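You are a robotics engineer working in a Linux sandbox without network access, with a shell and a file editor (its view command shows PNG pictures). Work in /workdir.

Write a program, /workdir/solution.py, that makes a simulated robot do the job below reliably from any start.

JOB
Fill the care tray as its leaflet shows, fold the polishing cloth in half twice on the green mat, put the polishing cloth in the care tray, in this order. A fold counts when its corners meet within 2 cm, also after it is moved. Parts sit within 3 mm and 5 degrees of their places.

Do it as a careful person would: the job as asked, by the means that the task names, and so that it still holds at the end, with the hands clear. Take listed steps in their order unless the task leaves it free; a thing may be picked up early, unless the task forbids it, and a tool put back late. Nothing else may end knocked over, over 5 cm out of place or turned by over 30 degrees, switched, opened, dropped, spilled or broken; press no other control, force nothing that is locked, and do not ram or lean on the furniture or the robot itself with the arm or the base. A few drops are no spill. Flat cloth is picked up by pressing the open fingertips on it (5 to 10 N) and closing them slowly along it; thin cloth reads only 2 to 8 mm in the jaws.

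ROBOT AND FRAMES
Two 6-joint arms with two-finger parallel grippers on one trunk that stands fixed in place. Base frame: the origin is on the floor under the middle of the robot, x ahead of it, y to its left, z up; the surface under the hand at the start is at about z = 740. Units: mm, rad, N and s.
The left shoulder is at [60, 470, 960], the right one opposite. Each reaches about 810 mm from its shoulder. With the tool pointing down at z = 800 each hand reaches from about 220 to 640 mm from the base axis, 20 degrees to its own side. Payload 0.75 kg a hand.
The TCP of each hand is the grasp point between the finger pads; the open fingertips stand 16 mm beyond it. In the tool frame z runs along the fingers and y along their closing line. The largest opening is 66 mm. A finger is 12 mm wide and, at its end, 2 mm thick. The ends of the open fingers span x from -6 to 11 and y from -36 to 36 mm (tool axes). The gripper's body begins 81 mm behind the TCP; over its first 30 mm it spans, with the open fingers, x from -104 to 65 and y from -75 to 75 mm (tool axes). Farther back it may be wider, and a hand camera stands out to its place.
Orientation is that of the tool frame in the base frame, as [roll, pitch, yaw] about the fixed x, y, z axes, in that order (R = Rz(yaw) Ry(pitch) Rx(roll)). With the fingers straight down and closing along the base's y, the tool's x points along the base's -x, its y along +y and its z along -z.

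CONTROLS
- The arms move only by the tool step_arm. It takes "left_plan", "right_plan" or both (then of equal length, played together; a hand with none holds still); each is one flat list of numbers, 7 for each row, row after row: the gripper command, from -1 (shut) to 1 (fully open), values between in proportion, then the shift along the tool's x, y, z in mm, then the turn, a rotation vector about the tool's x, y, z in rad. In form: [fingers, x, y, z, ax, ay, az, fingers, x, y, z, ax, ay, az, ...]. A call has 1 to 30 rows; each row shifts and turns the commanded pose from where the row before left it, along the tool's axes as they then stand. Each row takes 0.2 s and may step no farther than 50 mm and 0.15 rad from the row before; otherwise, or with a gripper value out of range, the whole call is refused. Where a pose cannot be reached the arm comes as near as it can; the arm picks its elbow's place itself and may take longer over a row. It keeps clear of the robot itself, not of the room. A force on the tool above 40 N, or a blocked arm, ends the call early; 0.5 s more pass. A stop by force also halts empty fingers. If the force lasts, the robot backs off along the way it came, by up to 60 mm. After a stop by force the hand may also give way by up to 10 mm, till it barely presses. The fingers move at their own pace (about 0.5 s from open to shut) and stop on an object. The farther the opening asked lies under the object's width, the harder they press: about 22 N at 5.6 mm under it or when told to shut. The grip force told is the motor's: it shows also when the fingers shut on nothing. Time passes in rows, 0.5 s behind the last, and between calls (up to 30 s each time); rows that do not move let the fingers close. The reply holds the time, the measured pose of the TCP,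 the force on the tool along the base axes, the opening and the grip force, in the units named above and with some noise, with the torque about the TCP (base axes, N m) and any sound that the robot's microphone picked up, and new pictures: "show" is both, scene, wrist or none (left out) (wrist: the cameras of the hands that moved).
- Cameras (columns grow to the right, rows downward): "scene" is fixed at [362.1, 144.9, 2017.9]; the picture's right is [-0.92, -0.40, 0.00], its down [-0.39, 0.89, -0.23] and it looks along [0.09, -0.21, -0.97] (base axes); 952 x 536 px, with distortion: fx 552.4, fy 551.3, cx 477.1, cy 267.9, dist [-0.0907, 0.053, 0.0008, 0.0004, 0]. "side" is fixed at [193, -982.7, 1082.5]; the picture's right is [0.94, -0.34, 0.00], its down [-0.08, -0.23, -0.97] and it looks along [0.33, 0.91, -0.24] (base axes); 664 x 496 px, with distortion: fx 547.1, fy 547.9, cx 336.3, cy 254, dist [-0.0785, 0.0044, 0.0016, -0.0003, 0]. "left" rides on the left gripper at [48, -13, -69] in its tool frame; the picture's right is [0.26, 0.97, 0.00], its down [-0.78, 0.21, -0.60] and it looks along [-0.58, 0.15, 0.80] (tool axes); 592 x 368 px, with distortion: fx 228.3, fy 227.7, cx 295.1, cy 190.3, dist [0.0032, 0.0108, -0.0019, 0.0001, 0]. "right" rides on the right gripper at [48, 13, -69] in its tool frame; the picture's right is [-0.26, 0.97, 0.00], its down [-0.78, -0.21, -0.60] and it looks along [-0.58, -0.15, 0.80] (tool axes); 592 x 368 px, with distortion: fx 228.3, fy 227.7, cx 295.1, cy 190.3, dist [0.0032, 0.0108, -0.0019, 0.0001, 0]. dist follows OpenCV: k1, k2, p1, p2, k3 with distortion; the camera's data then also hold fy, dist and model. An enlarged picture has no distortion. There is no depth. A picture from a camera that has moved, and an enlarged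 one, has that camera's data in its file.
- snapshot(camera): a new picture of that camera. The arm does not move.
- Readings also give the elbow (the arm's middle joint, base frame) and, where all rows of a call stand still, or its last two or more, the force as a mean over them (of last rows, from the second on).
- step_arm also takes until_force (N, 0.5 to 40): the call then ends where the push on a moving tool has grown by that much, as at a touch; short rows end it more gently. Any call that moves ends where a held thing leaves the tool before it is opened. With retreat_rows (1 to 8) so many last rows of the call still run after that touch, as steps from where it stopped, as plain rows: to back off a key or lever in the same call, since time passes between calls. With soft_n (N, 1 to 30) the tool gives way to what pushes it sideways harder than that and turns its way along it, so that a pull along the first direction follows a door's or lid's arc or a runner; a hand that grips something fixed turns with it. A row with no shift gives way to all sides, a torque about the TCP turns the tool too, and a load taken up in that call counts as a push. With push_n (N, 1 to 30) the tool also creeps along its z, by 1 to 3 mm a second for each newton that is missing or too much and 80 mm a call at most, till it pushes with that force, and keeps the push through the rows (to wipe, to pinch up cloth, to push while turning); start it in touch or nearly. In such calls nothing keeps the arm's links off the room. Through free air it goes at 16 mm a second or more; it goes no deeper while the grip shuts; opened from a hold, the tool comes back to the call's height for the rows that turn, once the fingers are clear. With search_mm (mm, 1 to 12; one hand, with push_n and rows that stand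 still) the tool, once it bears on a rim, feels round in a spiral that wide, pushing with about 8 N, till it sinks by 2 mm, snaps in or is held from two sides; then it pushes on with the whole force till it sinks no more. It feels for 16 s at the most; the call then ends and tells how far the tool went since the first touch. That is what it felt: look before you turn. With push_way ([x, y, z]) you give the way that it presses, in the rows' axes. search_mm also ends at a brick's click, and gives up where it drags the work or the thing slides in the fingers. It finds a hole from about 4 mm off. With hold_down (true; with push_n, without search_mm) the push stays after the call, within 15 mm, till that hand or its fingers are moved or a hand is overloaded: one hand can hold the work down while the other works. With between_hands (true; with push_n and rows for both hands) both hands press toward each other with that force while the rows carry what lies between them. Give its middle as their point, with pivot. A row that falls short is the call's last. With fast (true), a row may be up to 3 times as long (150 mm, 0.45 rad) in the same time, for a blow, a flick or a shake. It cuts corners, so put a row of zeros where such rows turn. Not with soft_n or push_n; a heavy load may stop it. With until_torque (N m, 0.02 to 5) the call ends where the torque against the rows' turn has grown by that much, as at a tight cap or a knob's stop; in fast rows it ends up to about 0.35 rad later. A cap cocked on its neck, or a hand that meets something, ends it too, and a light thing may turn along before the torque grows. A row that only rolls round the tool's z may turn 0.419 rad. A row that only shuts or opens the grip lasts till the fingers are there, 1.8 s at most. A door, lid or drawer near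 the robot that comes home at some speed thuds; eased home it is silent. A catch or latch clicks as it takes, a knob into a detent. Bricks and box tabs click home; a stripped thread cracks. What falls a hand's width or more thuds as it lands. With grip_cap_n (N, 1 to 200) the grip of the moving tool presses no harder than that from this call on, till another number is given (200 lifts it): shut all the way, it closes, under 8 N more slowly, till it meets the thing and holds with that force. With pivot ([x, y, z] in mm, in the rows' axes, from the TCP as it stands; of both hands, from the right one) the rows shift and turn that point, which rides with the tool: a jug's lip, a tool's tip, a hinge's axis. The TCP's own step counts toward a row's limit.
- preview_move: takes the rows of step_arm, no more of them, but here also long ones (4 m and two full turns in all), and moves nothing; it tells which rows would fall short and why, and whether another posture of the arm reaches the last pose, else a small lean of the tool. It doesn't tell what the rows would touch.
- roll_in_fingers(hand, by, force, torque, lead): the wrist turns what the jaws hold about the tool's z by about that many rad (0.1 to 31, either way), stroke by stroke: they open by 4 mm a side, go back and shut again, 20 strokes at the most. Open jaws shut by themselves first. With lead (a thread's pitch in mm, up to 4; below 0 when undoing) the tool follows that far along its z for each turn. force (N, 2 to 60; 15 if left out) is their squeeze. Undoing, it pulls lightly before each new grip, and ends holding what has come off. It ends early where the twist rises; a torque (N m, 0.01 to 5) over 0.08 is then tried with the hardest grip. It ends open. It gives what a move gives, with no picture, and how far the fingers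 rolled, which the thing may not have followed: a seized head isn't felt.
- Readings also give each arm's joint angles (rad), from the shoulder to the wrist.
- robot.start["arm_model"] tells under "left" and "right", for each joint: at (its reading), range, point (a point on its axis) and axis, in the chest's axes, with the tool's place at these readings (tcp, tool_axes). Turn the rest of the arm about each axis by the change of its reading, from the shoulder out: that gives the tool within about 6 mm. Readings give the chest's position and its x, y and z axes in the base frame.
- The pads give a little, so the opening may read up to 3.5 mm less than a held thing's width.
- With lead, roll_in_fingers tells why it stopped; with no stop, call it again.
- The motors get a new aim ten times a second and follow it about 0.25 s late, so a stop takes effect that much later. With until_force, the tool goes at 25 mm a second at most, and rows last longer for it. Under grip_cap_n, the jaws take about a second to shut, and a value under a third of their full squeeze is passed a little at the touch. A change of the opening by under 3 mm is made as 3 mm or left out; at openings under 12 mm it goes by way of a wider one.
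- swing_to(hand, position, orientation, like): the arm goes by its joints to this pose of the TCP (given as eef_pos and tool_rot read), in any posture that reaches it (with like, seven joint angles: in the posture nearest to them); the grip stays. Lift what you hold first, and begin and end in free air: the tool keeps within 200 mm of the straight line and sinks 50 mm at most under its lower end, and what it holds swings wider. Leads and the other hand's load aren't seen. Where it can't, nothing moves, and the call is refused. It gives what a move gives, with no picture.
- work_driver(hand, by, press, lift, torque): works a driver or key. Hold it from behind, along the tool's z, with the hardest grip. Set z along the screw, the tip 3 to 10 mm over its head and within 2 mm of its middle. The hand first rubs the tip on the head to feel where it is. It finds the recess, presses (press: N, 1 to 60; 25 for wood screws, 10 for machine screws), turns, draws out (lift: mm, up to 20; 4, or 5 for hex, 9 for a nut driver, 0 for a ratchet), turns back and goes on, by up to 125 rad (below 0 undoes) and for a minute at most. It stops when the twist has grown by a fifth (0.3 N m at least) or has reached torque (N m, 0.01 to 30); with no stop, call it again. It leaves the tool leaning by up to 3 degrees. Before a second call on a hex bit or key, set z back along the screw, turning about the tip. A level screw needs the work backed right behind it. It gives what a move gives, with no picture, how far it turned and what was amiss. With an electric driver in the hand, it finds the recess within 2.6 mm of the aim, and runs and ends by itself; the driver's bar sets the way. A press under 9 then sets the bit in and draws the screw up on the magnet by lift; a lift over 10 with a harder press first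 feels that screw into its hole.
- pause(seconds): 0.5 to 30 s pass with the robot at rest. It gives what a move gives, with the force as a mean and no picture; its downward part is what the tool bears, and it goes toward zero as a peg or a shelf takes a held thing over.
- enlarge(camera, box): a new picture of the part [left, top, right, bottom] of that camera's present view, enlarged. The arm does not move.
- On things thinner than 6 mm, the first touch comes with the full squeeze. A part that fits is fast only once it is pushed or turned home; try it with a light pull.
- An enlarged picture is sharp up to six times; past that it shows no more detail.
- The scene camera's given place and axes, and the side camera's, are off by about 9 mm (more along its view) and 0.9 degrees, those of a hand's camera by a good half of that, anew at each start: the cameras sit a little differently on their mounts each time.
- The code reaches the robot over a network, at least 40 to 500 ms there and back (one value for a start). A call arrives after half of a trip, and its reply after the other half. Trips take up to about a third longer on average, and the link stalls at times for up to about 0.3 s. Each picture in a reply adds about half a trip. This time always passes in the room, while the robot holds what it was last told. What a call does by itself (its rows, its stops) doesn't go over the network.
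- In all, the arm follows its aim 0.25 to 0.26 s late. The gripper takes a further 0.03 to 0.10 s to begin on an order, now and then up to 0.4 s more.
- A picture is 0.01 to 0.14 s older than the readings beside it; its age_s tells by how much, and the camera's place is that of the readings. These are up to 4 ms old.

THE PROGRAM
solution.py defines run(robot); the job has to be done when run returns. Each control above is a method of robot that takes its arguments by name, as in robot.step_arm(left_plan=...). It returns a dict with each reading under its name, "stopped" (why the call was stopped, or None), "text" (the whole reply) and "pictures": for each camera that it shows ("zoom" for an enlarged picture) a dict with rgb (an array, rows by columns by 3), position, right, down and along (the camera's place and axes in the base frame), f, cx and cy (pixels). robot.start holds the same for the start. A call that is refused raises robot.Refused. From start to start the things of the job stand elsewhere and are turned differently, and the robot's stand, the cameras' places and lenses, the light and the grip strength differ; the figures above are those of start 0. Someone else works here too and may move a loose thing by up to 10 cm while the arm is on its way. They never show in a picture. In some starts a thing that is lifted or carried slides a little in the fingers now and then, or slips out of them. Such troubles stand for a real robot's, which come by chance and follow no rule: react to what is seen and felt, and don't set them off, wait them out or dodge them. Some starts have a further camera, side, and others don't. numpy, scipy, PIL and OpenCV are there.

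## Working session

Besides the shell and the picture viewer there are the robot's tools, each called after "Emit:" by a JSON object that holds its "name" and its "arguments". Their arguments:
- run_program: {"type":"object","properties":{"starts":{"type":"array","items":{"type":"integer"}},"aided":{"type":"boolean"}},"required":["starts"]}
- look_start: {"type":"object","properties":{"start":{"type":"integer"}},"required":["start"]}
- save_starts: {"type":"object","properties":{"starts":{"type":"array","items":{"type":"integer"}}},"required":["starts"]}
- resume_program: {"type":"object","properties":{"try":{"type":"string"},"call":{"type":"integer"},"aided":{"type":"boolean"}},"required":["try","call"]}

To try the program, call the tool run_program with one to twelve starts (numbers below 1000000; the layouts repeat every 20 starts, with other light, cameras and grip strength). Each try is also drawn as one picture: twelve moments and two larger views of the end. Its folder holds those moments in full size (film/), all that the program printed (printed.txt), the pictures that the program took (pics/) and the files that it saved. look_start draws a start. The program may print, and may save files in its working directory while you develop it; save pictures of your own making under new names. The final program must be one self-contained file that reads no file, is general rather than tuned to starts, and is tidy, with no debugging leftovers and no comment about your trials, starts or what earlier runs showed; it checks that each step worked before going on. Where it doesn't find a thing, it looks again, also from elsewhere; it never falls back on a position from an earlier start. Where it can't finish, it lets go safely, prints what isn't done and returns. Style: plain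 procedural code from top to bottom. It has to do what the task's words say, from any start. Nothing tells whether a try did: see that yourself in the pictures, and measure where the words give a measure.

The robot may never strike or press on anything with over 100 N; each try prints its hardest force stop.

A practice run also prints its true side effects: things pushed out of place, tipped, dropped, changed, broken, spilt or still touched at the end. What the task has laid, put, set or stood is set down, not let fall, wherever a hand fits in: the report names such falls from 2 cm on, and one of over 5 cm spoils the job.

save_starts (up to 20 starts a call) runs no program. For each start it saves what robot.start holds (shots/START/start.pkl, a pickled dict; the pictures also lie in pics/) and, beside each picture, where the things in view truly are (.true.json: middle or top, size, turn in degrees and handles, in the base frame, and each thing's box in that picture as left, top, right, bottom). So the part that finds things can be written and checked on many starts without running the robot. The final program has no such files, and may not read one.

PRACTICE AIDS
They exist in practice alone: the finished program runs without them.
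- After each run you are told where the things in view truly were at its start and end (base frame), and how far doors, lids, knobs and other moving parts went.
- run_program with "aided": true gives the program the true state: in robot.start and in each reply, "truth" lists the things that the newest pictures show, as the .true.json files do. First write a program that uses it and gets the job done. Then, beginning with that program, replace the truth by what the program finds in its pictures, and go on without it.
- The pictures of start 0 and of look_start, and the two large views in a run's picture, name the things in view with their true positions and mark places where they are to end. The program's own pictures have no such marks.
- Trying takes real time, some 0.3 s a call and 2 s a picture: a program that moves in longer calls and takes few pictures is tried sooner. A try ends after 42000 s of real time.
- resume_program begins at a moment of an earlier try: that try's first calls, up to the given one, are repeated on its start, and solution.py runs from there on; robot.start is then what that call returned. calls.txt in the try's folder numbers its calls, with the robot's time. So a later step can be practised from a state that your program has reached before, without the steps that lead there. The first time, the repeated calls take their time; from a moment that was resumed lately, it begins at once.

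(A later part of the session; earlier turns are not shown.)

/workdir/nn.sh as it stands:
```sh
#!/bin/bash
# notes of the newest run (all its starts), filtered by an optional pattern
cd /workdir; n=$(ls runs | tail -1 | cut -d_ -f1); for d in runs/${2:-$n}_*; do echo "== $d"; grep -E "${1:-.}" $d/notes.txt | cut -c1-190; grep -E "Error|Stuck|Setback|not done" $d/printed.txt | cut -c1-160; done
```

Emit:
{"name": "run_program", "arguments": {"starts": [640,648,667,673,680,685,695,701], "aided": true}}

```text
start 640: the program ran to its end; ended at 715 s after 347 calls; force stops 0; side effects: none; picture: runs/132_start640/film.png
truly, at the start (base frame, mm): polish tin middle [408.0, 77.0, 759.0], turned 51.0 degrees; oil bottle middle [417.0, 250.0, 784.0], turned 156.0 degrees; wax brush middle [477.0, 109.0, 781.0], turned 90.0 degrees; beech touch up pen middle [550.0, 120.0, 792.0], turned -90.0 degrees; white touch up pen middle [550.0, 200.0, 792.0], turned -90.0 degrees; beech filler stick middle [453.0, 163.0, 770.0], turned -42.0 degrees; white filler stick middle [630.0, 123.0, 770.0], turned 21.0 degrees; polishing cloth middle [532.0, -113.0, 744.0], its own corners [[380.0, 14.0, 743.0], [397.0, -263.0, 743.0], [683.0, -231.0, 743.0], [668.0, 24.0, 743.0]], 94% lying open; green mat top [520.0, -115.0, 742.0], turned -90.0 degrees; care tray top [576.0, -420.0, 744.0], turned -90.0 degrees; care tray middle [520.0, -420.0, 755.0], turned -90.0 degrees; small drawer box middle [620.0, 480.0, 762.0], turned -90.0 degrees
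truly, at the end (base frame, mm): polish tin middle [399.0, -354.0, 764.0], turned -58.0 degrees; oil bottle middle [448.0, -401.0, 790.0], turned 93.0 degrees; wax brush middle [384.0, -416.0, 787.0], turned 13.0 degrees; beech touch up pen middle [452.0, -455.0, 794.0], turned -128.0 degrees; white touch up pen middle [452.0, -500.0, 794.0], turned -131.0 degrees; beech filler stick middle [397.0, -456.0, 776.0], turned -90.0 degrees; white filler stick middle [397.0, -500.0, 776.0], turned -89.0 degrees; polishing cloth middle [574.0, -423.0, 748.0], its own corners [[630.0, -486.0, 752.0], [647.0, -493.0, 745.0], [644.0, -496.0, 746.0], [615.0, -499.0, 758.0]], 27% lying open; green mat top [520.0, -115.0, 742.0], turned -90.0 degrees; care tray top [578.0, -419.0, 744.0], turned -90.0 degrees; riser side middle [415.0, -730.0, 780.0], turned 90.0 degrees; riser divider middle [485.0, -730.0, 780.0], turned 90.0 degrees; care tray middle [522.0, -420.0, 755.0], turned -90.0 degrees; riser side middle [555.0, -730.0, 780.0], turned 90.0 degrees
The parts and the folded cloth are in the tray.
cpu 45.0

start 648: the program ran to its end; ended at 746 s after 380 calls; force stops 0; side effects: none; picture: runs/132_start648/film.png
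truly, at the start (base frame, mm): polish tin middle [384.0, 371.0, 758.0], turned 94.0 degrees; oil bottle middle [541.0, 319.0, 784.0], turned -16.0 degrees; wax brush middle [461.0, 475.0, 781.0], turned 172.0 degrees; beech touch up pen middle [500.0, 320.0, 792.0], turned -90.0 degrees; white touch up pen middle [500.0, 400.0, 792.0], turned -90.0 degrees; beech filler stick middle [667.0, 292.0, 770.0], turned 77.0 degrees; white filler stick middle [645.0, 460.0, 770.0], turned -85.0 degrees; polishing cloth middle [481.0, 89.0, 744.0], its own corners [[327.0, 214.0, 743.0], [349.0, -63.0, 743.0], [634.0, -27.0, 743.0], [615.0, 228.0, 743.0]], 94% lying open; green mat top [470.0, 85.0, 742.0], turned -90.0 degrees; care tray top [526.0, -220.0, 744.0], turned -90.0 degrees; care tray middle [470.0, -220.0, 755.0], turned -90.0 degrees
truly, at the end (base frame, mm): polish tin middle [346.0, -155.0, 764.0], turned 35.0 degrees; oil bottle middle [396.0, -201.0, 790.0], turned -89.0 degrees; wax brush middle [331.0, -217.0, 787.0], turned 66.0 degrees; beech touch up pen middle [399.0, -255.0, 794.0], turned -147.0 degrees; white touch up pen middle [399.0, -301.0, 794.0], turned -130.0 degrees; beech filler stick middle [344.0, -256.0, 776.0], turned 90.0 degrees; white filler stick middle [344.0, -300.0, 776.0], turned -92.0 degrees; polishing cloth middle [522.0, -224.0, 748.0], its own corners [[594.0, -285.0, 760.0], [591.0, -289.0, 745.0], [591.0, -289.0, 747.0], [587.0, -292.0, 749.0]], 26% lying open; green mat top [470.0, 85.0, 742.0], turned -90.0 degrees; care tray top [525.0, -220.0, 744.0], turned -90.0 degrees; riser side middle [365.0, -530.0, 780.0], turned 90.0 degrees; riser divider middle [435.0, -530.0, 780.0], turned 90.0 degrees; riser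 side middle [505.0, -530.0, 780.0], turned 90.0 degrees; small drawer box middle [570.0, 680.0, 762.0], turned -90.0 degrees
Trying again: the white stick does not sit in its hole.
The parts and the folded cloth are in the tray.
cpu 43.2

start 667: the program ran to its end; ended at 850 s after 356 calls; force stops 0; side effects: none; picture: runs/132_start667/film.png
truly, at the start (base frame, mm): polish tin middle [297.0, 352.0, 758.0], turned -122.0 degrees; oil bottle middle [494.0, 353.0, 784.0], turned -66.0 degrees; wax brush middle [673.0, 273.0, 781.0], turned -173.0 degrees; beech touch up pen middle [450.0, 270.0, 792.0], turned -90.0 degrees; white touch up pen middle [450.0, 350.0, 792.0], turned -90.0 degrees; beech filler stick middle [375.0, 408.0, 770.0], turned 78.0 degrees; white filler stick middle [295.0, 229.0, 770.0], turned 102.0 degrees; polishing cloth middle [425.0, 51.0, 744.0], its own corners [[266.0, 169.0, 743.0], [299.0, -106.0, 743.0], [582.0, -58.0, 743.0], [553.0, 196.0, 743.0]], 94% lying open; green mat top [420.0, 35.0, 742.0], turned -90.0 degrees; care tray top [476.0, -270.0, 744.0], turned -90.0 degrees; care tray middle [420.0, -270.0, 755.0], turned -90.0 degrees; small drawer box middle [520.0, 630.0, 762.0], turned -90.0 degrees
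truly, at the end (base frame, mm): polish tin middle [298.0, -204.0, 764.0], turned 137.0 degrees; oil bottle middle [345.0, -251.0, 790.0], turned -140.0 degrees; wax brush middle [283.0, -266.0, 787.0], turned 113.0 degrees; beech touch up pen middle [350.0, -306.0, 794.0], turned -126.0 degrees; white touch up pen middle [351.0, -351.0, 794.0], turned -148.0 degrees; beech filler stick middle [295.0, -307.0, 776.0], turned 90.0 degrees; white filler stick middle [295.0, -350.0, 776.0], turned 89.0 degrees; polishing cloth middle [470.0, -270.0, 748.0], its own corners [[541.0, -327.0, 752.0], [542.0, -333.0, 745.0], [541.0, -338.0, 746.0], [539.0, -335.0, 750.0]], 26% lying open; green mat top [420.0, 35.0, 742.0], turned -90.0 degrees; care tray top [476.0, -270.0, 744.0], turned -90.0 degrees; riser side middle [315.0, -580.0, 780.0], turned 90.0 degrees; riser divider middle [385.0, -580.0, 780.0], turned 90.0 degrees; riser side middle [455.0, -580.0, 780.0], turned 90.0 degrees; small drawer box middle [520.0, 630.0, 762.0], turned -90.0 degrees; care tray middle [420.0, -270.0, 755.0], turned -90.0 degrees; riser back middle [615.0, -660.0, 780.0], turned -90.0 degrees
The parts and the folded cloth are in the tray.
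cpu 43.2

start 673: the program ran to its end; ended at 1103 s after 535 calls; force stops 0; side effects: none; picture: runs/132_start673/film.png
truly, at the start (base frame, mm): polish tin middle [644.0, 268.0, 758.0], turned -165.0 degrees; oil bottle middle [691.0, 182.0, 784.0], turned -3.0 degrees; wax brush middle [467.0, 283.0, 781.0], turned -112.0 degrees; beech touch up pen middle [550.0, 220.0, 792.0], turned -90.0 degrees; white touch up pen middle [550.0, 300.0, 792.0], turned -90.0 degrees; beech filler stick middle [400.0, 352.0, 770.0], turned -49.0 degrees; white filler stick middle [613.0, 350.0, 770.0], turned -53.0 degrees; polishing cloth middle [528.0, -30.0, 744.0], its own corners [[375.0, 96.0, 743.0], [394.0, -181.0, 743.0], [679.0, -148.0, 743.0], [664.0, 108.0, 743.0]], 94% lying open; green mat top [520.0, -15.0, 742.0], turned -90.0 degrees; care tray top [576.0, -320.0, 744.0], turned -90.0 degrees; care tray middle [520.0, -320.0, 755.0], turned -90.0 degrees; small drawer box middle [620.0, 580.0, 762.0], turned -90.0 degrees
truly, at the end (base frame, mm): polish tin middle [398.0, -254.0, 764.0], turned -140.0 degrees; oil bottle middle [445.0, -301.0, 790.0], turned -70.0 degrees; wax brush middle [381.0, -316.0, 787.0], turned 155.0 degrees; beech touch up pen middle [449.0, -356.0, 794.0], turned -130.0 degrees; white touch up pen middle [449.0, -400.0, 794.0], turned -122.0 degrees; beech filler stick middle [394.0, -357.0, 776.0], turned -90.0 degrees; white filler stick middle [394.0, -400.0, 776.0], turned -91.0 degrees; polishing cloth middle [572.0, -331.0, 749.0], its own corners [[643.0, -402.0, 747.0], [624.0, -393.0, 745.0], [627.0, -401.0, 746.0], [637.0, -404.0, 747.0]], 27% lying open; green mat top [520.0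, -15.0, 742.0], turned -90.0 degrees; care tray top [575.0, -320.0, 744.0], turned -90.0 degrees; riser side middle [415.0, -630.0, 780.0], turned 90.0 degrees; riser divider middle [485.0, -630.0, 780.0], turned 90.0 degrees; riser side middle [555.0, -630.0, 780.0], turned 90.0 degrees; care tray middle [519.0, -320.0, 755.0], turned -90.0 degrees; small drawer box middle [620.0, 580.0, 762.0], turned -90.0 degrees
Trying again: the polish tin slipped out of the left hand.
Trying again: the left hand may hold only the upper layer.
Trying again: the left hand did not get the cloth.
Trying again: the left hand did not get the cloth.
Trying again: the right hand did not get the cloth.
Trying again: the right hand did not get the cloth.
Trying again: the right hand did not get the cloth.
The parts and the folded cloth are in the tray.
cpu 54.9

start 680: the program ran to its end; ended at 799 s after 361 calls; force stops 0; side effects: none; picture: runs/132_start680/film.png
truly, at the start (base frame, mm): polish tin middle [408.0, 77.0, 759.0], turned 51.0 degrees; oil bottle middle [417.0, 250.0, 784.0], turned 156.0 degrees; wax brush middle [477.0, 109.0, 781.0], turned 90.0 degrees; beech touch up pen middle [550.0, 120.0, 792.0], turned -90.0 degrees; white touch up pen middle [550.0, 200.0, 792.0], turned -90.0 degrees; beech filler stick middle [453.0, 163.0, 770.0], turned -41.0 degrees; white filler stick middle [630.0, 123.0, 770.0], turned 21.0 degrees; polishing cloth middle [532.0, -113.0, 744.0], its own corners [[380.0, 14.0, 743.0], [398.0, -263.0, 743.0], [683.0, -231.0, 743.0], [668.0, 24.0, 743.0]], 94% lying open; green mat top [520.0, -115.0, 742.0], turned -90.0 degrees; care tray top [576.0, -420.0, 744.0], turned -90.0 degrees; care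 tray middle [520.0, -420.0, 755.0], turned -90.0 degrees; small drawer box middle [620.0, 480.0, 762.0], turned -90.0 degrees
truly, at the end (base frame, mm): polish tin middle [399.0, -355.0, 764.0], turned 46.0 degrees; oil bottle middle [446.0, -402.0, 790.0], turned 100.0 degrees; wax brush middle [384.0, -417.0, 787.0], turned 40.0 degrees; beech touch up pen middle [450.0, -456.0, 794.0], turned -145.0 degrees; white touch up pen middle [451.0, -500.0, 794.0], turned -141.0 degrees; beech filler stick middle [395.0, -457.0, 776.0], turned -89.0 degrees; white filler stick middle [395.0, -501.0, 776.0], turned -90.0 degrees; polishing cloth middle [575.0, -428.0, 748.0], its own corners [[642.0, -493.0, 754.0], [640.0, -494.0, 745.0], [640.0, -498.0, 747.0], [640.0, -499.0, 751.0]], 26% lying open; green mat top [520.0, -115.0, 742.0], turned -90.0 degrees; care tray top [576.0, -421.0, 744.0], turned -90.0 degrees; riser side middle [415.0, -730.0, 780.0], turned 90.0 degrees; riser divider middle [485.0, -730.0, 780.0], turned 90.0 degrees; care tray middle [520.0, -421.0, 755.0], turned -90.0 degrees; riser side middle [555.0, -730.0, 780.0], turned 90.0 degrees
The parts and the folded cloth are in the tray.
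cpu 45.4

start 685: the program ran to its end; ended at 822 s after 384 calls; force stops 1, the hardest at 40 N; side effects: none; picture: runs/132_start685/film.png
truly, at the start (base frame, mm): polish tin middle [612.0, 318.0, 758.0], turned -7.0 degrees; oil bottle middle [294.0, 393.0, 784.0], turned -30.0 degrees; wax brush middle [376.0, 255.0, 781.0], turned -67.0 degrees; beech touch up pen middle [450.0, 220.0, 792.0], turned -90.0 degrees; white touch up pen middle [450.0, 300.0, 792.0], turned -90.0 degrees; beech filler stick middle [528.0, 281.0, 770.0], turned -44.0 degrees; white filler stick middle [427.0, 367.0, 770.0], turned -178.0 degrees; polishing cloth middle [425.0, -5.0, 744.0], its own corners [[283.0, 133.0, 743.0], [280.0, -144.0, 743.0], [566.0, -134.0, 743.0], [571.0, 122.0, 743.0]], 93% lying open; green mat top [420.0, -15.0, 742.0], turned -90.0 degrees; care tray top [476.0, -320.0, 744.0], turned -90.0 degrees; care tray middle [420.0, -320.0, 755.0], turned -90.0 degrees
truly, at the end (base frame, mm): polish tin middle [297.0, -253.0, 764.0], turned -74.0 degrees; oil bottle middle [346.0, -299.0, 790.0], turned -139.0 degrees; wax brush middle [281.0, -316.0, 787.0], turned -146.0 degrees; beech touch up pen middle [349.0, -355.0, 794.0], turned -135.0 degrees; white touch up pen middle [350.0, -400.0, 794.0], turned -143.0 degrees; beech filler stick middle [294.0, -356.0, 776.0], turned -90.0 degrees; white filler stick middle [295.0, -401.0, 776.0], turned 90.0 degrees; polishing cloth middle [473.0, -332.0, 749.0], its own corners [[540.0, -394.0, 754.0], [531.0, -403.0, 745.0], [535.0, -405.0, 747.0], [549.0, -397.0, 750.0]], 28% lying open; green mat top [420.0, -15.0, 742.0], turned -90.0 degrees; care tray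 top [476.0, -320.0, 744.0], turned -90.0 degrees; riser side middle [315.0, -630.0, 780.0], turned 90.0 degrees; riser divider middle [385.0, -630.0, 780.0], turned 90.0 degrees; riser side middle [455.0, -630.0, 780.0], turned 90.0 degrees; small drawer box middle [520.0, 580.0, 762.0], turned -90.0 degrees; care tray middle [420.0, -320.0, 755.0], turned -90.0 degrees; riser back middle [615.0, -710.0, 780.0], turned -90.0 degrees
Trying again: the polish tin slipped out of the left hand.
The parts and the folded cloth are in the tray.
cpu 51.3

start 695: the program ran to its end; ended at 851 s after 422 calls; force stops 0; side effects: none; picture: runs/132_start695/film.png
truly, at the start (base frame, mm): polish tin middle [390.0, 294.0, 758.0], turned 108.0 degrees; oil bottle middle [647.0, 421.0, 784.0], turned -108.0 degrees; wax brush middle [400.0, 411.0, 781.0], turned 1.0 degrees; beech touch up pen middle [550.0, 270.0, 792.0], turned -90.0 degrees; white touch up pen middle [550.0, 350.0, 792.0], turned -90.0 degrees; beech filler stick middle [559.0, 443.0, 770.0], turned -35.0 degrees; white filler stick middle [465.0, 431.0, 770.0], turned -3.0 degrees; polishing cloth middle [518.0, 74.0, 744.0], its own corners [[364.0, 198.0, 743.0], [387.0, -79.0, 743.0], [671.0, -41.0, 743.0], [651.0, 214.0, 743.0]], 94% lying open; green mat top [520.0, 35.0, 742.0], turned -90.0 degrees; care tray top [576.0, -270.0, 744.0], turned -90.0 degrees; care tray middle [520.0, -270.0, 755.0], turned -90.0 degrees
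truly, at the end (base frame, mm): polish tin middle [395.0, -206.0, 764.0], turned 82.0 degrees; oil bottle middle [443.0, -253.0, 790.0], turned 174.0 degrees; wax brush middle [378.0, -267.0, 787.0], turned -78.0 degrees; beech touch up pen middle [447.0, -307.0, 794.0], turned -128.0 degrees; white touch up pen middle [446.0, -352.0, 794.0], turned -119.0 degrees; beech filler stick middle [391.0, -307.0, 776.0], turned -90.0 degrees; white filler stick middle [391.0, -351.0, 776.0], turned -89.0 degrees; polishing cloth middle [572.0, -273.0, 749.0], its own corners [[629.0, -342.0, 753.0], [624.0, -348.0, 745.0], [634.0, -347.0, 746.0], [636.0, -345.0, 753.0]], 26% lying open; green mat top [520.0, 35.0, 742.0], turned -90.0 degrees; care tray top [572.0, -272.0, 744.0], turned -90.0 degrees; riser side middle [415.0, -580.0, 780.0], turned 90.0 degrees; riser divider middle [485.0, -580.0, 780.0], turned 90.0 degrees; riser side middle [555.0, -580.0, 780.0], turned 90.0 degrees; small drawer box middle [620.0, 630.0, 762.0], turned -90.0 degrees
Trying again: the left hand may hold only the upper layer.
The parts and the folded cloth are in the tray.
cpu 44.6

start 701: the program ran to its end; ended at 320 s after 177 calls; force stops 0; side effects: ck oil is still touched; picture: runs/132_start701/film.png
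truly, at the start (base frame, mm): polish tin middle [390.0, 226.0, 758.0], turned -56.0 degrees; oil bottle middle [627.0, 172.0, 784.0], turned 140.0 degrees; wax brush middle [643.0, 236.0, 781.0], turned -105.0 degrees; beech touch up pen middle [500.0, 170.0, 792.0], turned -90.0 degrees; white touch up pen middle [500.0, 250.0, 792.0], turned -90.0 degrees; beech filler stick middle [301.0, 187.0, 770.0], turned 121.0 degrees; white filler stick middle [412.0, 150.0, 770.0], turned -106.0 degrees; polishing cloth middle [482.0, -29.0, 744.0], its own corners [[330.0, 98.0, 743.0], [348.0, -179.0, 743.0], [633.0, -147.0, 743.0], [618.0, 108.0, 743.0]], 94% lying open; green mat top [470.0, -65.0, 742.0], turned -90.0 degrees; care tray top [526.0, -370.0, 744.0], turned -90.0 degrees; care tray middle [470.0, -370.0, 755.0], turned -90.0 degrees
truly, at the end (base frame, mm): polish tin middle [347.0, -305.0, 764.0], turned -87.0 degrees; oil bottle middle [248.0, -578.0, 998.0], turned 96.0 degrees; wax brush middle [332.0, -367.0, 787.0], turned 139.0 degrees; beech touch up pen middle [500.0, 170.0, 792.0], turned -90.0 degrees; white touch up pen middle [500.0, 250.0, 792.0], turned -90.0 degrees; beech filler stick middle [301.0, 187.0, 770.0], turned 121.0 degrees; white filler stick middle [412.0, 150.0, 770.0], turned -106.0 degrees; polishing cloth middle [471.0, -33.0, 744.0], its own corners [[317.0, 95.0, 743.0], [347.0, -191.0, 743.0], [627.0, -143.0, 743.0], [606.0, 105.0, 743.0]], 95% lying open; green mat top [470.0, -65.0, 742.0], turned -90.0 degrees; care tray top [525.0, -370.0, 744.0], turned -90.0 degrees; riser side middle [365.0, -680.0, 780.0], turned 90.0 degrees; riser divider middle [435.0, -680.0, 780.0], turned 90.0 degrees; riser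 side middle [505.0, -680.0, 780.0], turned 90.0 degrees; care tray middle [469.0, -370.0, 755.0], turned -90.0 degrees; small drawer box middle [570.0, 530.0, 762.0], turned -90.0 degrees
Stopped: -1.690849828106388 is not a number from -1 to 1. Not done: putting the oil bottle in the tray, putting the beech pen in the tray, putting the white pen in the tray, putting the beech stick in the tray, putting the white stick in the tray, checking the filled tray, folding the cloth once, evening out that fold, folding it a second time, squaring its corners, putting it in the tray.
cpu 25.5
```

```bash
cd /workdir && tail -22 runs/132_start701/notes.txt | cut -c1-200; tail -12 runs/132_start701/calls.txt | cut -c1-200; ./nn.sh "FORCED|skews|turned|EVEN|drawn|FOLD|BAY|SETBACK|lifted|layers|HANG" 132 | cut -c1-150
```

```text
   holes True [-0.26 -0.13  0.02]
   went [ 4.63  0.27 31.76] [0.5, 0.1, 1.1]
   more [ 8.06  1.35 30.44] [3.8, 2.0, 1.5]
   hold [ 1.22 -0.81  0.73] tilt [ 0.93  0.37 -0.13] 0.2
   holes True [-0.05 -0.03 -0.04]
   went [ 1.6   0.25 31.83] [-0.1, -0.1, -0.1]
   more [ 3.39  0.69 31.51] [-1.0, 0.2, 0.1]
   hold [ 0.46 -1.13  1.07] tilt [ 1.74 -0.48 -0.26] 0.22
   holes True [ 0.21 -0.1   0.02]
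   went [-4.54 -0.96 26.3 ] [-1.7, -0.5, -1.3]
   more [-2.9  -0.84 25.81] [-0.9, -0.2, -0.4]
   hold [ 0.84 -1.   -0.28] tilt [ 1.04 -0.15 -0.15] 0.17
   holes True [0.11 0.23 0.02]
   went [-8.29 -1.24 24.3 ] [0.2, -0.3, -2.0]
   more [-8.02 -1.39 23.91] [0.4, 0.4, 1.2]
   hold [ 1.19 -0.78  0.89] tilt [ 0.27  1.18 -0.02] 0.2
   down [6.3  1.78 6.18] [ 1.04 -1.03  0.  ] r: p[377.5   2.9 779.2] F[2.4 2.5 8.5] gap 29.2 32.6
   down [ 1.39 -1.88 -6.74] [-0.22  0.22  0.  ] r: p[373.2  -0.1 766.2] F[ 1.  -0.3  6.3] gap 29.2 33.4
   down [ 1.34 -1.85 -6.83] [-0.2   0.14  0.  ] r: p[373.1  -0.1 766.1] F[3.6 4.4 5.3] gap 29.2 33.1
   down [ -1.68  -2.37 -13.67] [-0.65  0.03  0.  ] r: p[370.   -0.3 759.3] F[ 0.  -0.3  5.5] gap 29.2 33.5
   down [ -1.33  -0.41 -18.76] [-0.34  0.14  0.  ] r: p[370.4   1.4 754.2] F[-0.9 -3.   5.8] gap 29.2 33.0
checkpoint step4 after call 176
165 298.1 s step_arm
166 299.4 s step_arm
167 300.9 s step_arm
168 304.8 s step_arm
169 304.8 s enlarge
170 307.0 s step_arm
171 309.2 s step_arm
172 311.2 s step_arm
173 312.0 s step_arm
174 313.4 s step_arm
175 315.0 s step_arm
176 319.5 s step_arm
== runs/132_start640
FORCED offset left 11
   skews [-14.5   1.1] lengths [223. 252.]
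   HANG near, far [129, 117, 134, 132]
FOLD1 gaps 15 5 [15, -3, -1] [1, -4, -2] top 764.0
   lifted 4.0 33
FOLD1 gaps 20 5 [17, 7, -8] [1, -5, -2] top 782.0
FOLD2 worst 34 from FR: NR [1, -6, -2] NL [-16, -3, 7] FL [-30, -11, 10] top 766.0
   layers [-2.5   4.55] 0 overhang 0 shift [ 0. -1.] apart 5.2
   lifted 3.6 33
BAY worst 35 from FR: NR [3, 3, -1] NL [-14, 10, 6] FL [-29, -3, 12] top 762.0
== runs/132_start648
SETBACK the white stick does not sit in its hole 261
FORCED offset left 11
   skews [-6.8 -0.2] lengths [235. 249.]
   HANG near, far [128, 110, 134, 132]
FOLD1 gaps 17 9 [15, -7, -3] [-1, -9, -2] top 757.0
EVEN left skew -6.8 flare 12.8 depth 140
   drawn [15. -3.] [15.2 -2.7 -0.2] z 2.8
FOLD1 gaps 3 7 [2, -2, -2] [0, -7, -2] top 751.0
   lifted 4.2 33
FOLD1 gaps 11 7 [0, -4, -10] [0, -7, -2] top 787.0
FOLD2 worst 16 from FR: NR [0, -8, -2] NL [-7, -3, 12] FL [-10, -11, 3] top 764.0
   layers [-15.75   7.3 ] 0 overhang 0 shift [ 8. -3.] apart 17.4
   drawn [ 8. -3.] [ 7.5 -5.5  1. ] z 5.6
FOLD2 sq16 worst 16 from FR: NR [0, -6, -2] NL [-2, -2, 13] FL [-10, -10, 3] top 764.0
   layers [-11.    7.3] 0 overhang 1.9 shift [ 3. -1.] apart 12.5
   lifted 3.5 33
BAY worst 16 from FR: NR [0, 0, -2] NL [3, 4, 13] FL [-4, -3, 2] top 762.0
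== runs/132_start667
FORCED offset right 11
   skews [-0.7  2.5] lengths [252. 249.]
   HANG near, far [134, 133, 128, 124]
FOLD1 gaps 2 5 [-2, 1, -1] [-3, 3, -2] top 766.0
   lifted 5.1 29
FOLD1 gaps 5 4 [-3, 1, -4] [-3, 1, -2] top 787.0
FOLD2 worst 15 from FR: NR [-4, 1, -2] NL [-3, 9, 11] FL [-1, 3, 3] top 761.0
   layers [-1.75 10.55] 0 overhang 0 shift [ 0. -4.] apart 10.7
   lifted 4.3 29
BAY worst 13 from FR: NR [1, 5, -1] NL [0, 11, 6] FL [-2, 3, 4] top 760.0
== runs/132_start673
SETBACK the polish tin slipped out of the left hand 61
FORCED offset right 11
   skews [ -1.4 -16.1] lengths [254. 249.]
   HANG near, far [133, 133, 148, 116]
FOLD1 gaps 14 33 [-1, 14, -2] [29, 16, 2] top 756.0
EVEN right skew -16.1 flare 14.5 depth 152
   drawn [31. 10.] [31.  12.3  0. ] z 2.3
FOLD1 gaps 14 6 [-1, 14, -2] [-5, -4, -1] top 763.0
   lifted 2.9 28
SETBACK the left hand may hold only the upper layer 353
SETBACK the left hand did not get the cloth 372
SETBACK the left hand did not get the cloth 395
   lifted 3.2 28
FOLD1 gaps 43 5 [-7, 23, -36] [-4, -3, -1] top 802.0
FOLD2 worst 23 from FR: NR [-4, -3, -1] NL [-11, 17, 7] FL [-5, 13, 3] top 762.0
   layers [-8.25 23.3 ] 16.8 overhang 0 shift [  0. -19.] apart 24.7
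   drawn [  2. -19.] [ -5.1 -14.4  -2.2] z 7.1
   drawn [  2. -19.] [ -4.1 -15.6  -2.4] z 7.1
   drawn [  2. -19.] [ 12.5 -30.6  -0.7] z 7.1
FOLD2 sq16 worst 17 from FR: NR [-6, 9, -1] NL [2, 4, 7] FL [10, 5, 4] top 760.0
   layers [-11.25   5.05] 0 overhang 0 shift [ 3. -2.] apart 12.3
SETBACK the right hand did not get the cloth 458
SETBACK the right hand did not get the cloth 480
SETBACK the right hand did not get the cloth 503
   lifted 6.1 14
BAY worst 21 from FR: NR [-3, 8, -1] NL [16, -1, 1] FL [10, -3, 1] top 766.0
== runs/132_start680
FORCED offset left -9
   skews [11.4  1.4] lengths [253. 250.]
   turned [False, True]
   HANG near, far [119, 150, 135, 133]
FOLD1 gaps 33 17 [-30, 14, 0] [2, 17, 0] top 756.0
EVEN left skew 11.4 flare 16.8 depth 158
   drawn [-32.   9.] [-24.2  13.5  -5.2] z 8.4
   drawn [-32.   9.] [-27.8  12.9  -5.3] z 8.4
FOLD1 gaps 5 3 [-5, 0, 0] [-3, 0, -1] top 756.0
   lifted 4.1 29
FOLD2 worst 19 from FR: NR [-2, -1, -1] NL [-14, -3, 13] FL [-7, -8, 8] top 765.0
   layers [-14.75   6.3 ] 0 overhang 7.2 shift [7. 0.] apart 18.5
   drawn [7. 1.] [ 7.9  3.3 -0.1] z 5.2
FOLD2 sq16 worst 14 from FR: NR [-2, -1, -1] NL [-6, 2, 12] FL [-6, -7, 9] top 764.0
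   layers [-6.25  9.3 ] 0 overhang 7.2 shift [0 0] apart 12.9
   lifted 3.7 29
BAY worst 9 from FR: NR [0, 4, -2] NL [2, 5, 7] FL [0, -1, 4] top 760.0
== runs/132_start685
SETBACK the polish tin slipped out of the left hand 61
FORCED offset left -9
   skews [14.8 -0.5] lengths [249. 250.]
   turned [False, False]
   HANG near, far [118, 147, 134, 132]
FOLD1 gaps 33 15 [-30, 13, 0] [1, 15, 0] top 756.0
EVEN left skew 14.8 flare 12.1 depth 158
   drawn [-38.  10.] [-35.7  12.5  -0.4] z 2.7
FOLD1 gaps 12 4 [-12, -1, 0] [-3, 0, -2] top 757.0
   lifted 5.0 33
FOLD1 gaps 15 5 [-14, -5, 4] [-4, -2, -1] top 783.0
FOLD2 worst 20 from FR: NR [-5, -2, -2] NL [-17, 7, 8] FL [1, 3, 5] top 777.0
   layers [-18.5   11.05] 5.5 overhang 0 shift [10. -7.] apart 21.5
   drawn [11. -6.] [ 6.7 -5.   0.4] z 5.1
   drawn [11. -6.] [11.1 -5.2  0.3] z 5.1
FOLD2 sq16 worst 19 from FR: NR [-5, -1, -2] NL [0, 6, 9] FL [12, 4, 5] top 767.0
   layers [-12.25   9.05] 2.8 overhang 0 shift [ 4. -5.] apart 15.2
   lifted 7.6 17
BAY worst 20 from FR: NR [-4, 2, -2] NL [5, 11, 7] FL [14, 8, 3] top 769.0
== runs/132_start695
FORCED offset left -9
   skews [12.3 -0.5] lengths [250. 249.]
   turned [False, True]
   HANG near, far [118, 147, 134, 133]
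FOLD1 gaps 33 15 [-29, 15, 0] [1, 15, -1] top 756.0
EVEN left skew 12.3 flare 16.9 depth 155
   drawn [-34.   9.] [-29.9  10.6  -0.1] z 2.6
   drawn [-34.   9.] [-32.6  10.3  -0.2] z 2.6
FOLD1 gaps 12 5 [-12, 2, 0] [-2, 4, -1] top 756.0
   lifted 2.9 28
SETBACK the left hand may hold only the upper layer 351
   lifted 2.7 28
FOLD1 gaps 18 4 [-16, -7, -4] [-2, 3, -1] top 810.0
FOLD2 worst 24 from FR: NR [-2, 3, -2] NL [-17, 3, 16] FL [-1, -5, 5] top 776.0
   layers [-15.25  18.55] 0 overhang 2.4 shift [ 7. -6.] apart 22.2
   drawn [ 8. -5.] [ 0.3 -0.1 -1.9] z 7.2
   drawn [ 8. -5.] [ 7.5 -5.6 -1.6] z 7.2
FOLD2 sq16 worst 14 from FR: NR [-2, 3, -2] NL [-7, -3, 10] FL [0, -5, 5] top 772.0
   layers [-5.5  6.8] 0 overhang 6.5 shift [0 0] apart 11.9
   lifted 4.2 28
BAY worst 15 from FR: NR [-10, -1, -1] NL [-5, 5, 7] FL [2, 2, 7] top 772.0
== runs/132_start701
```

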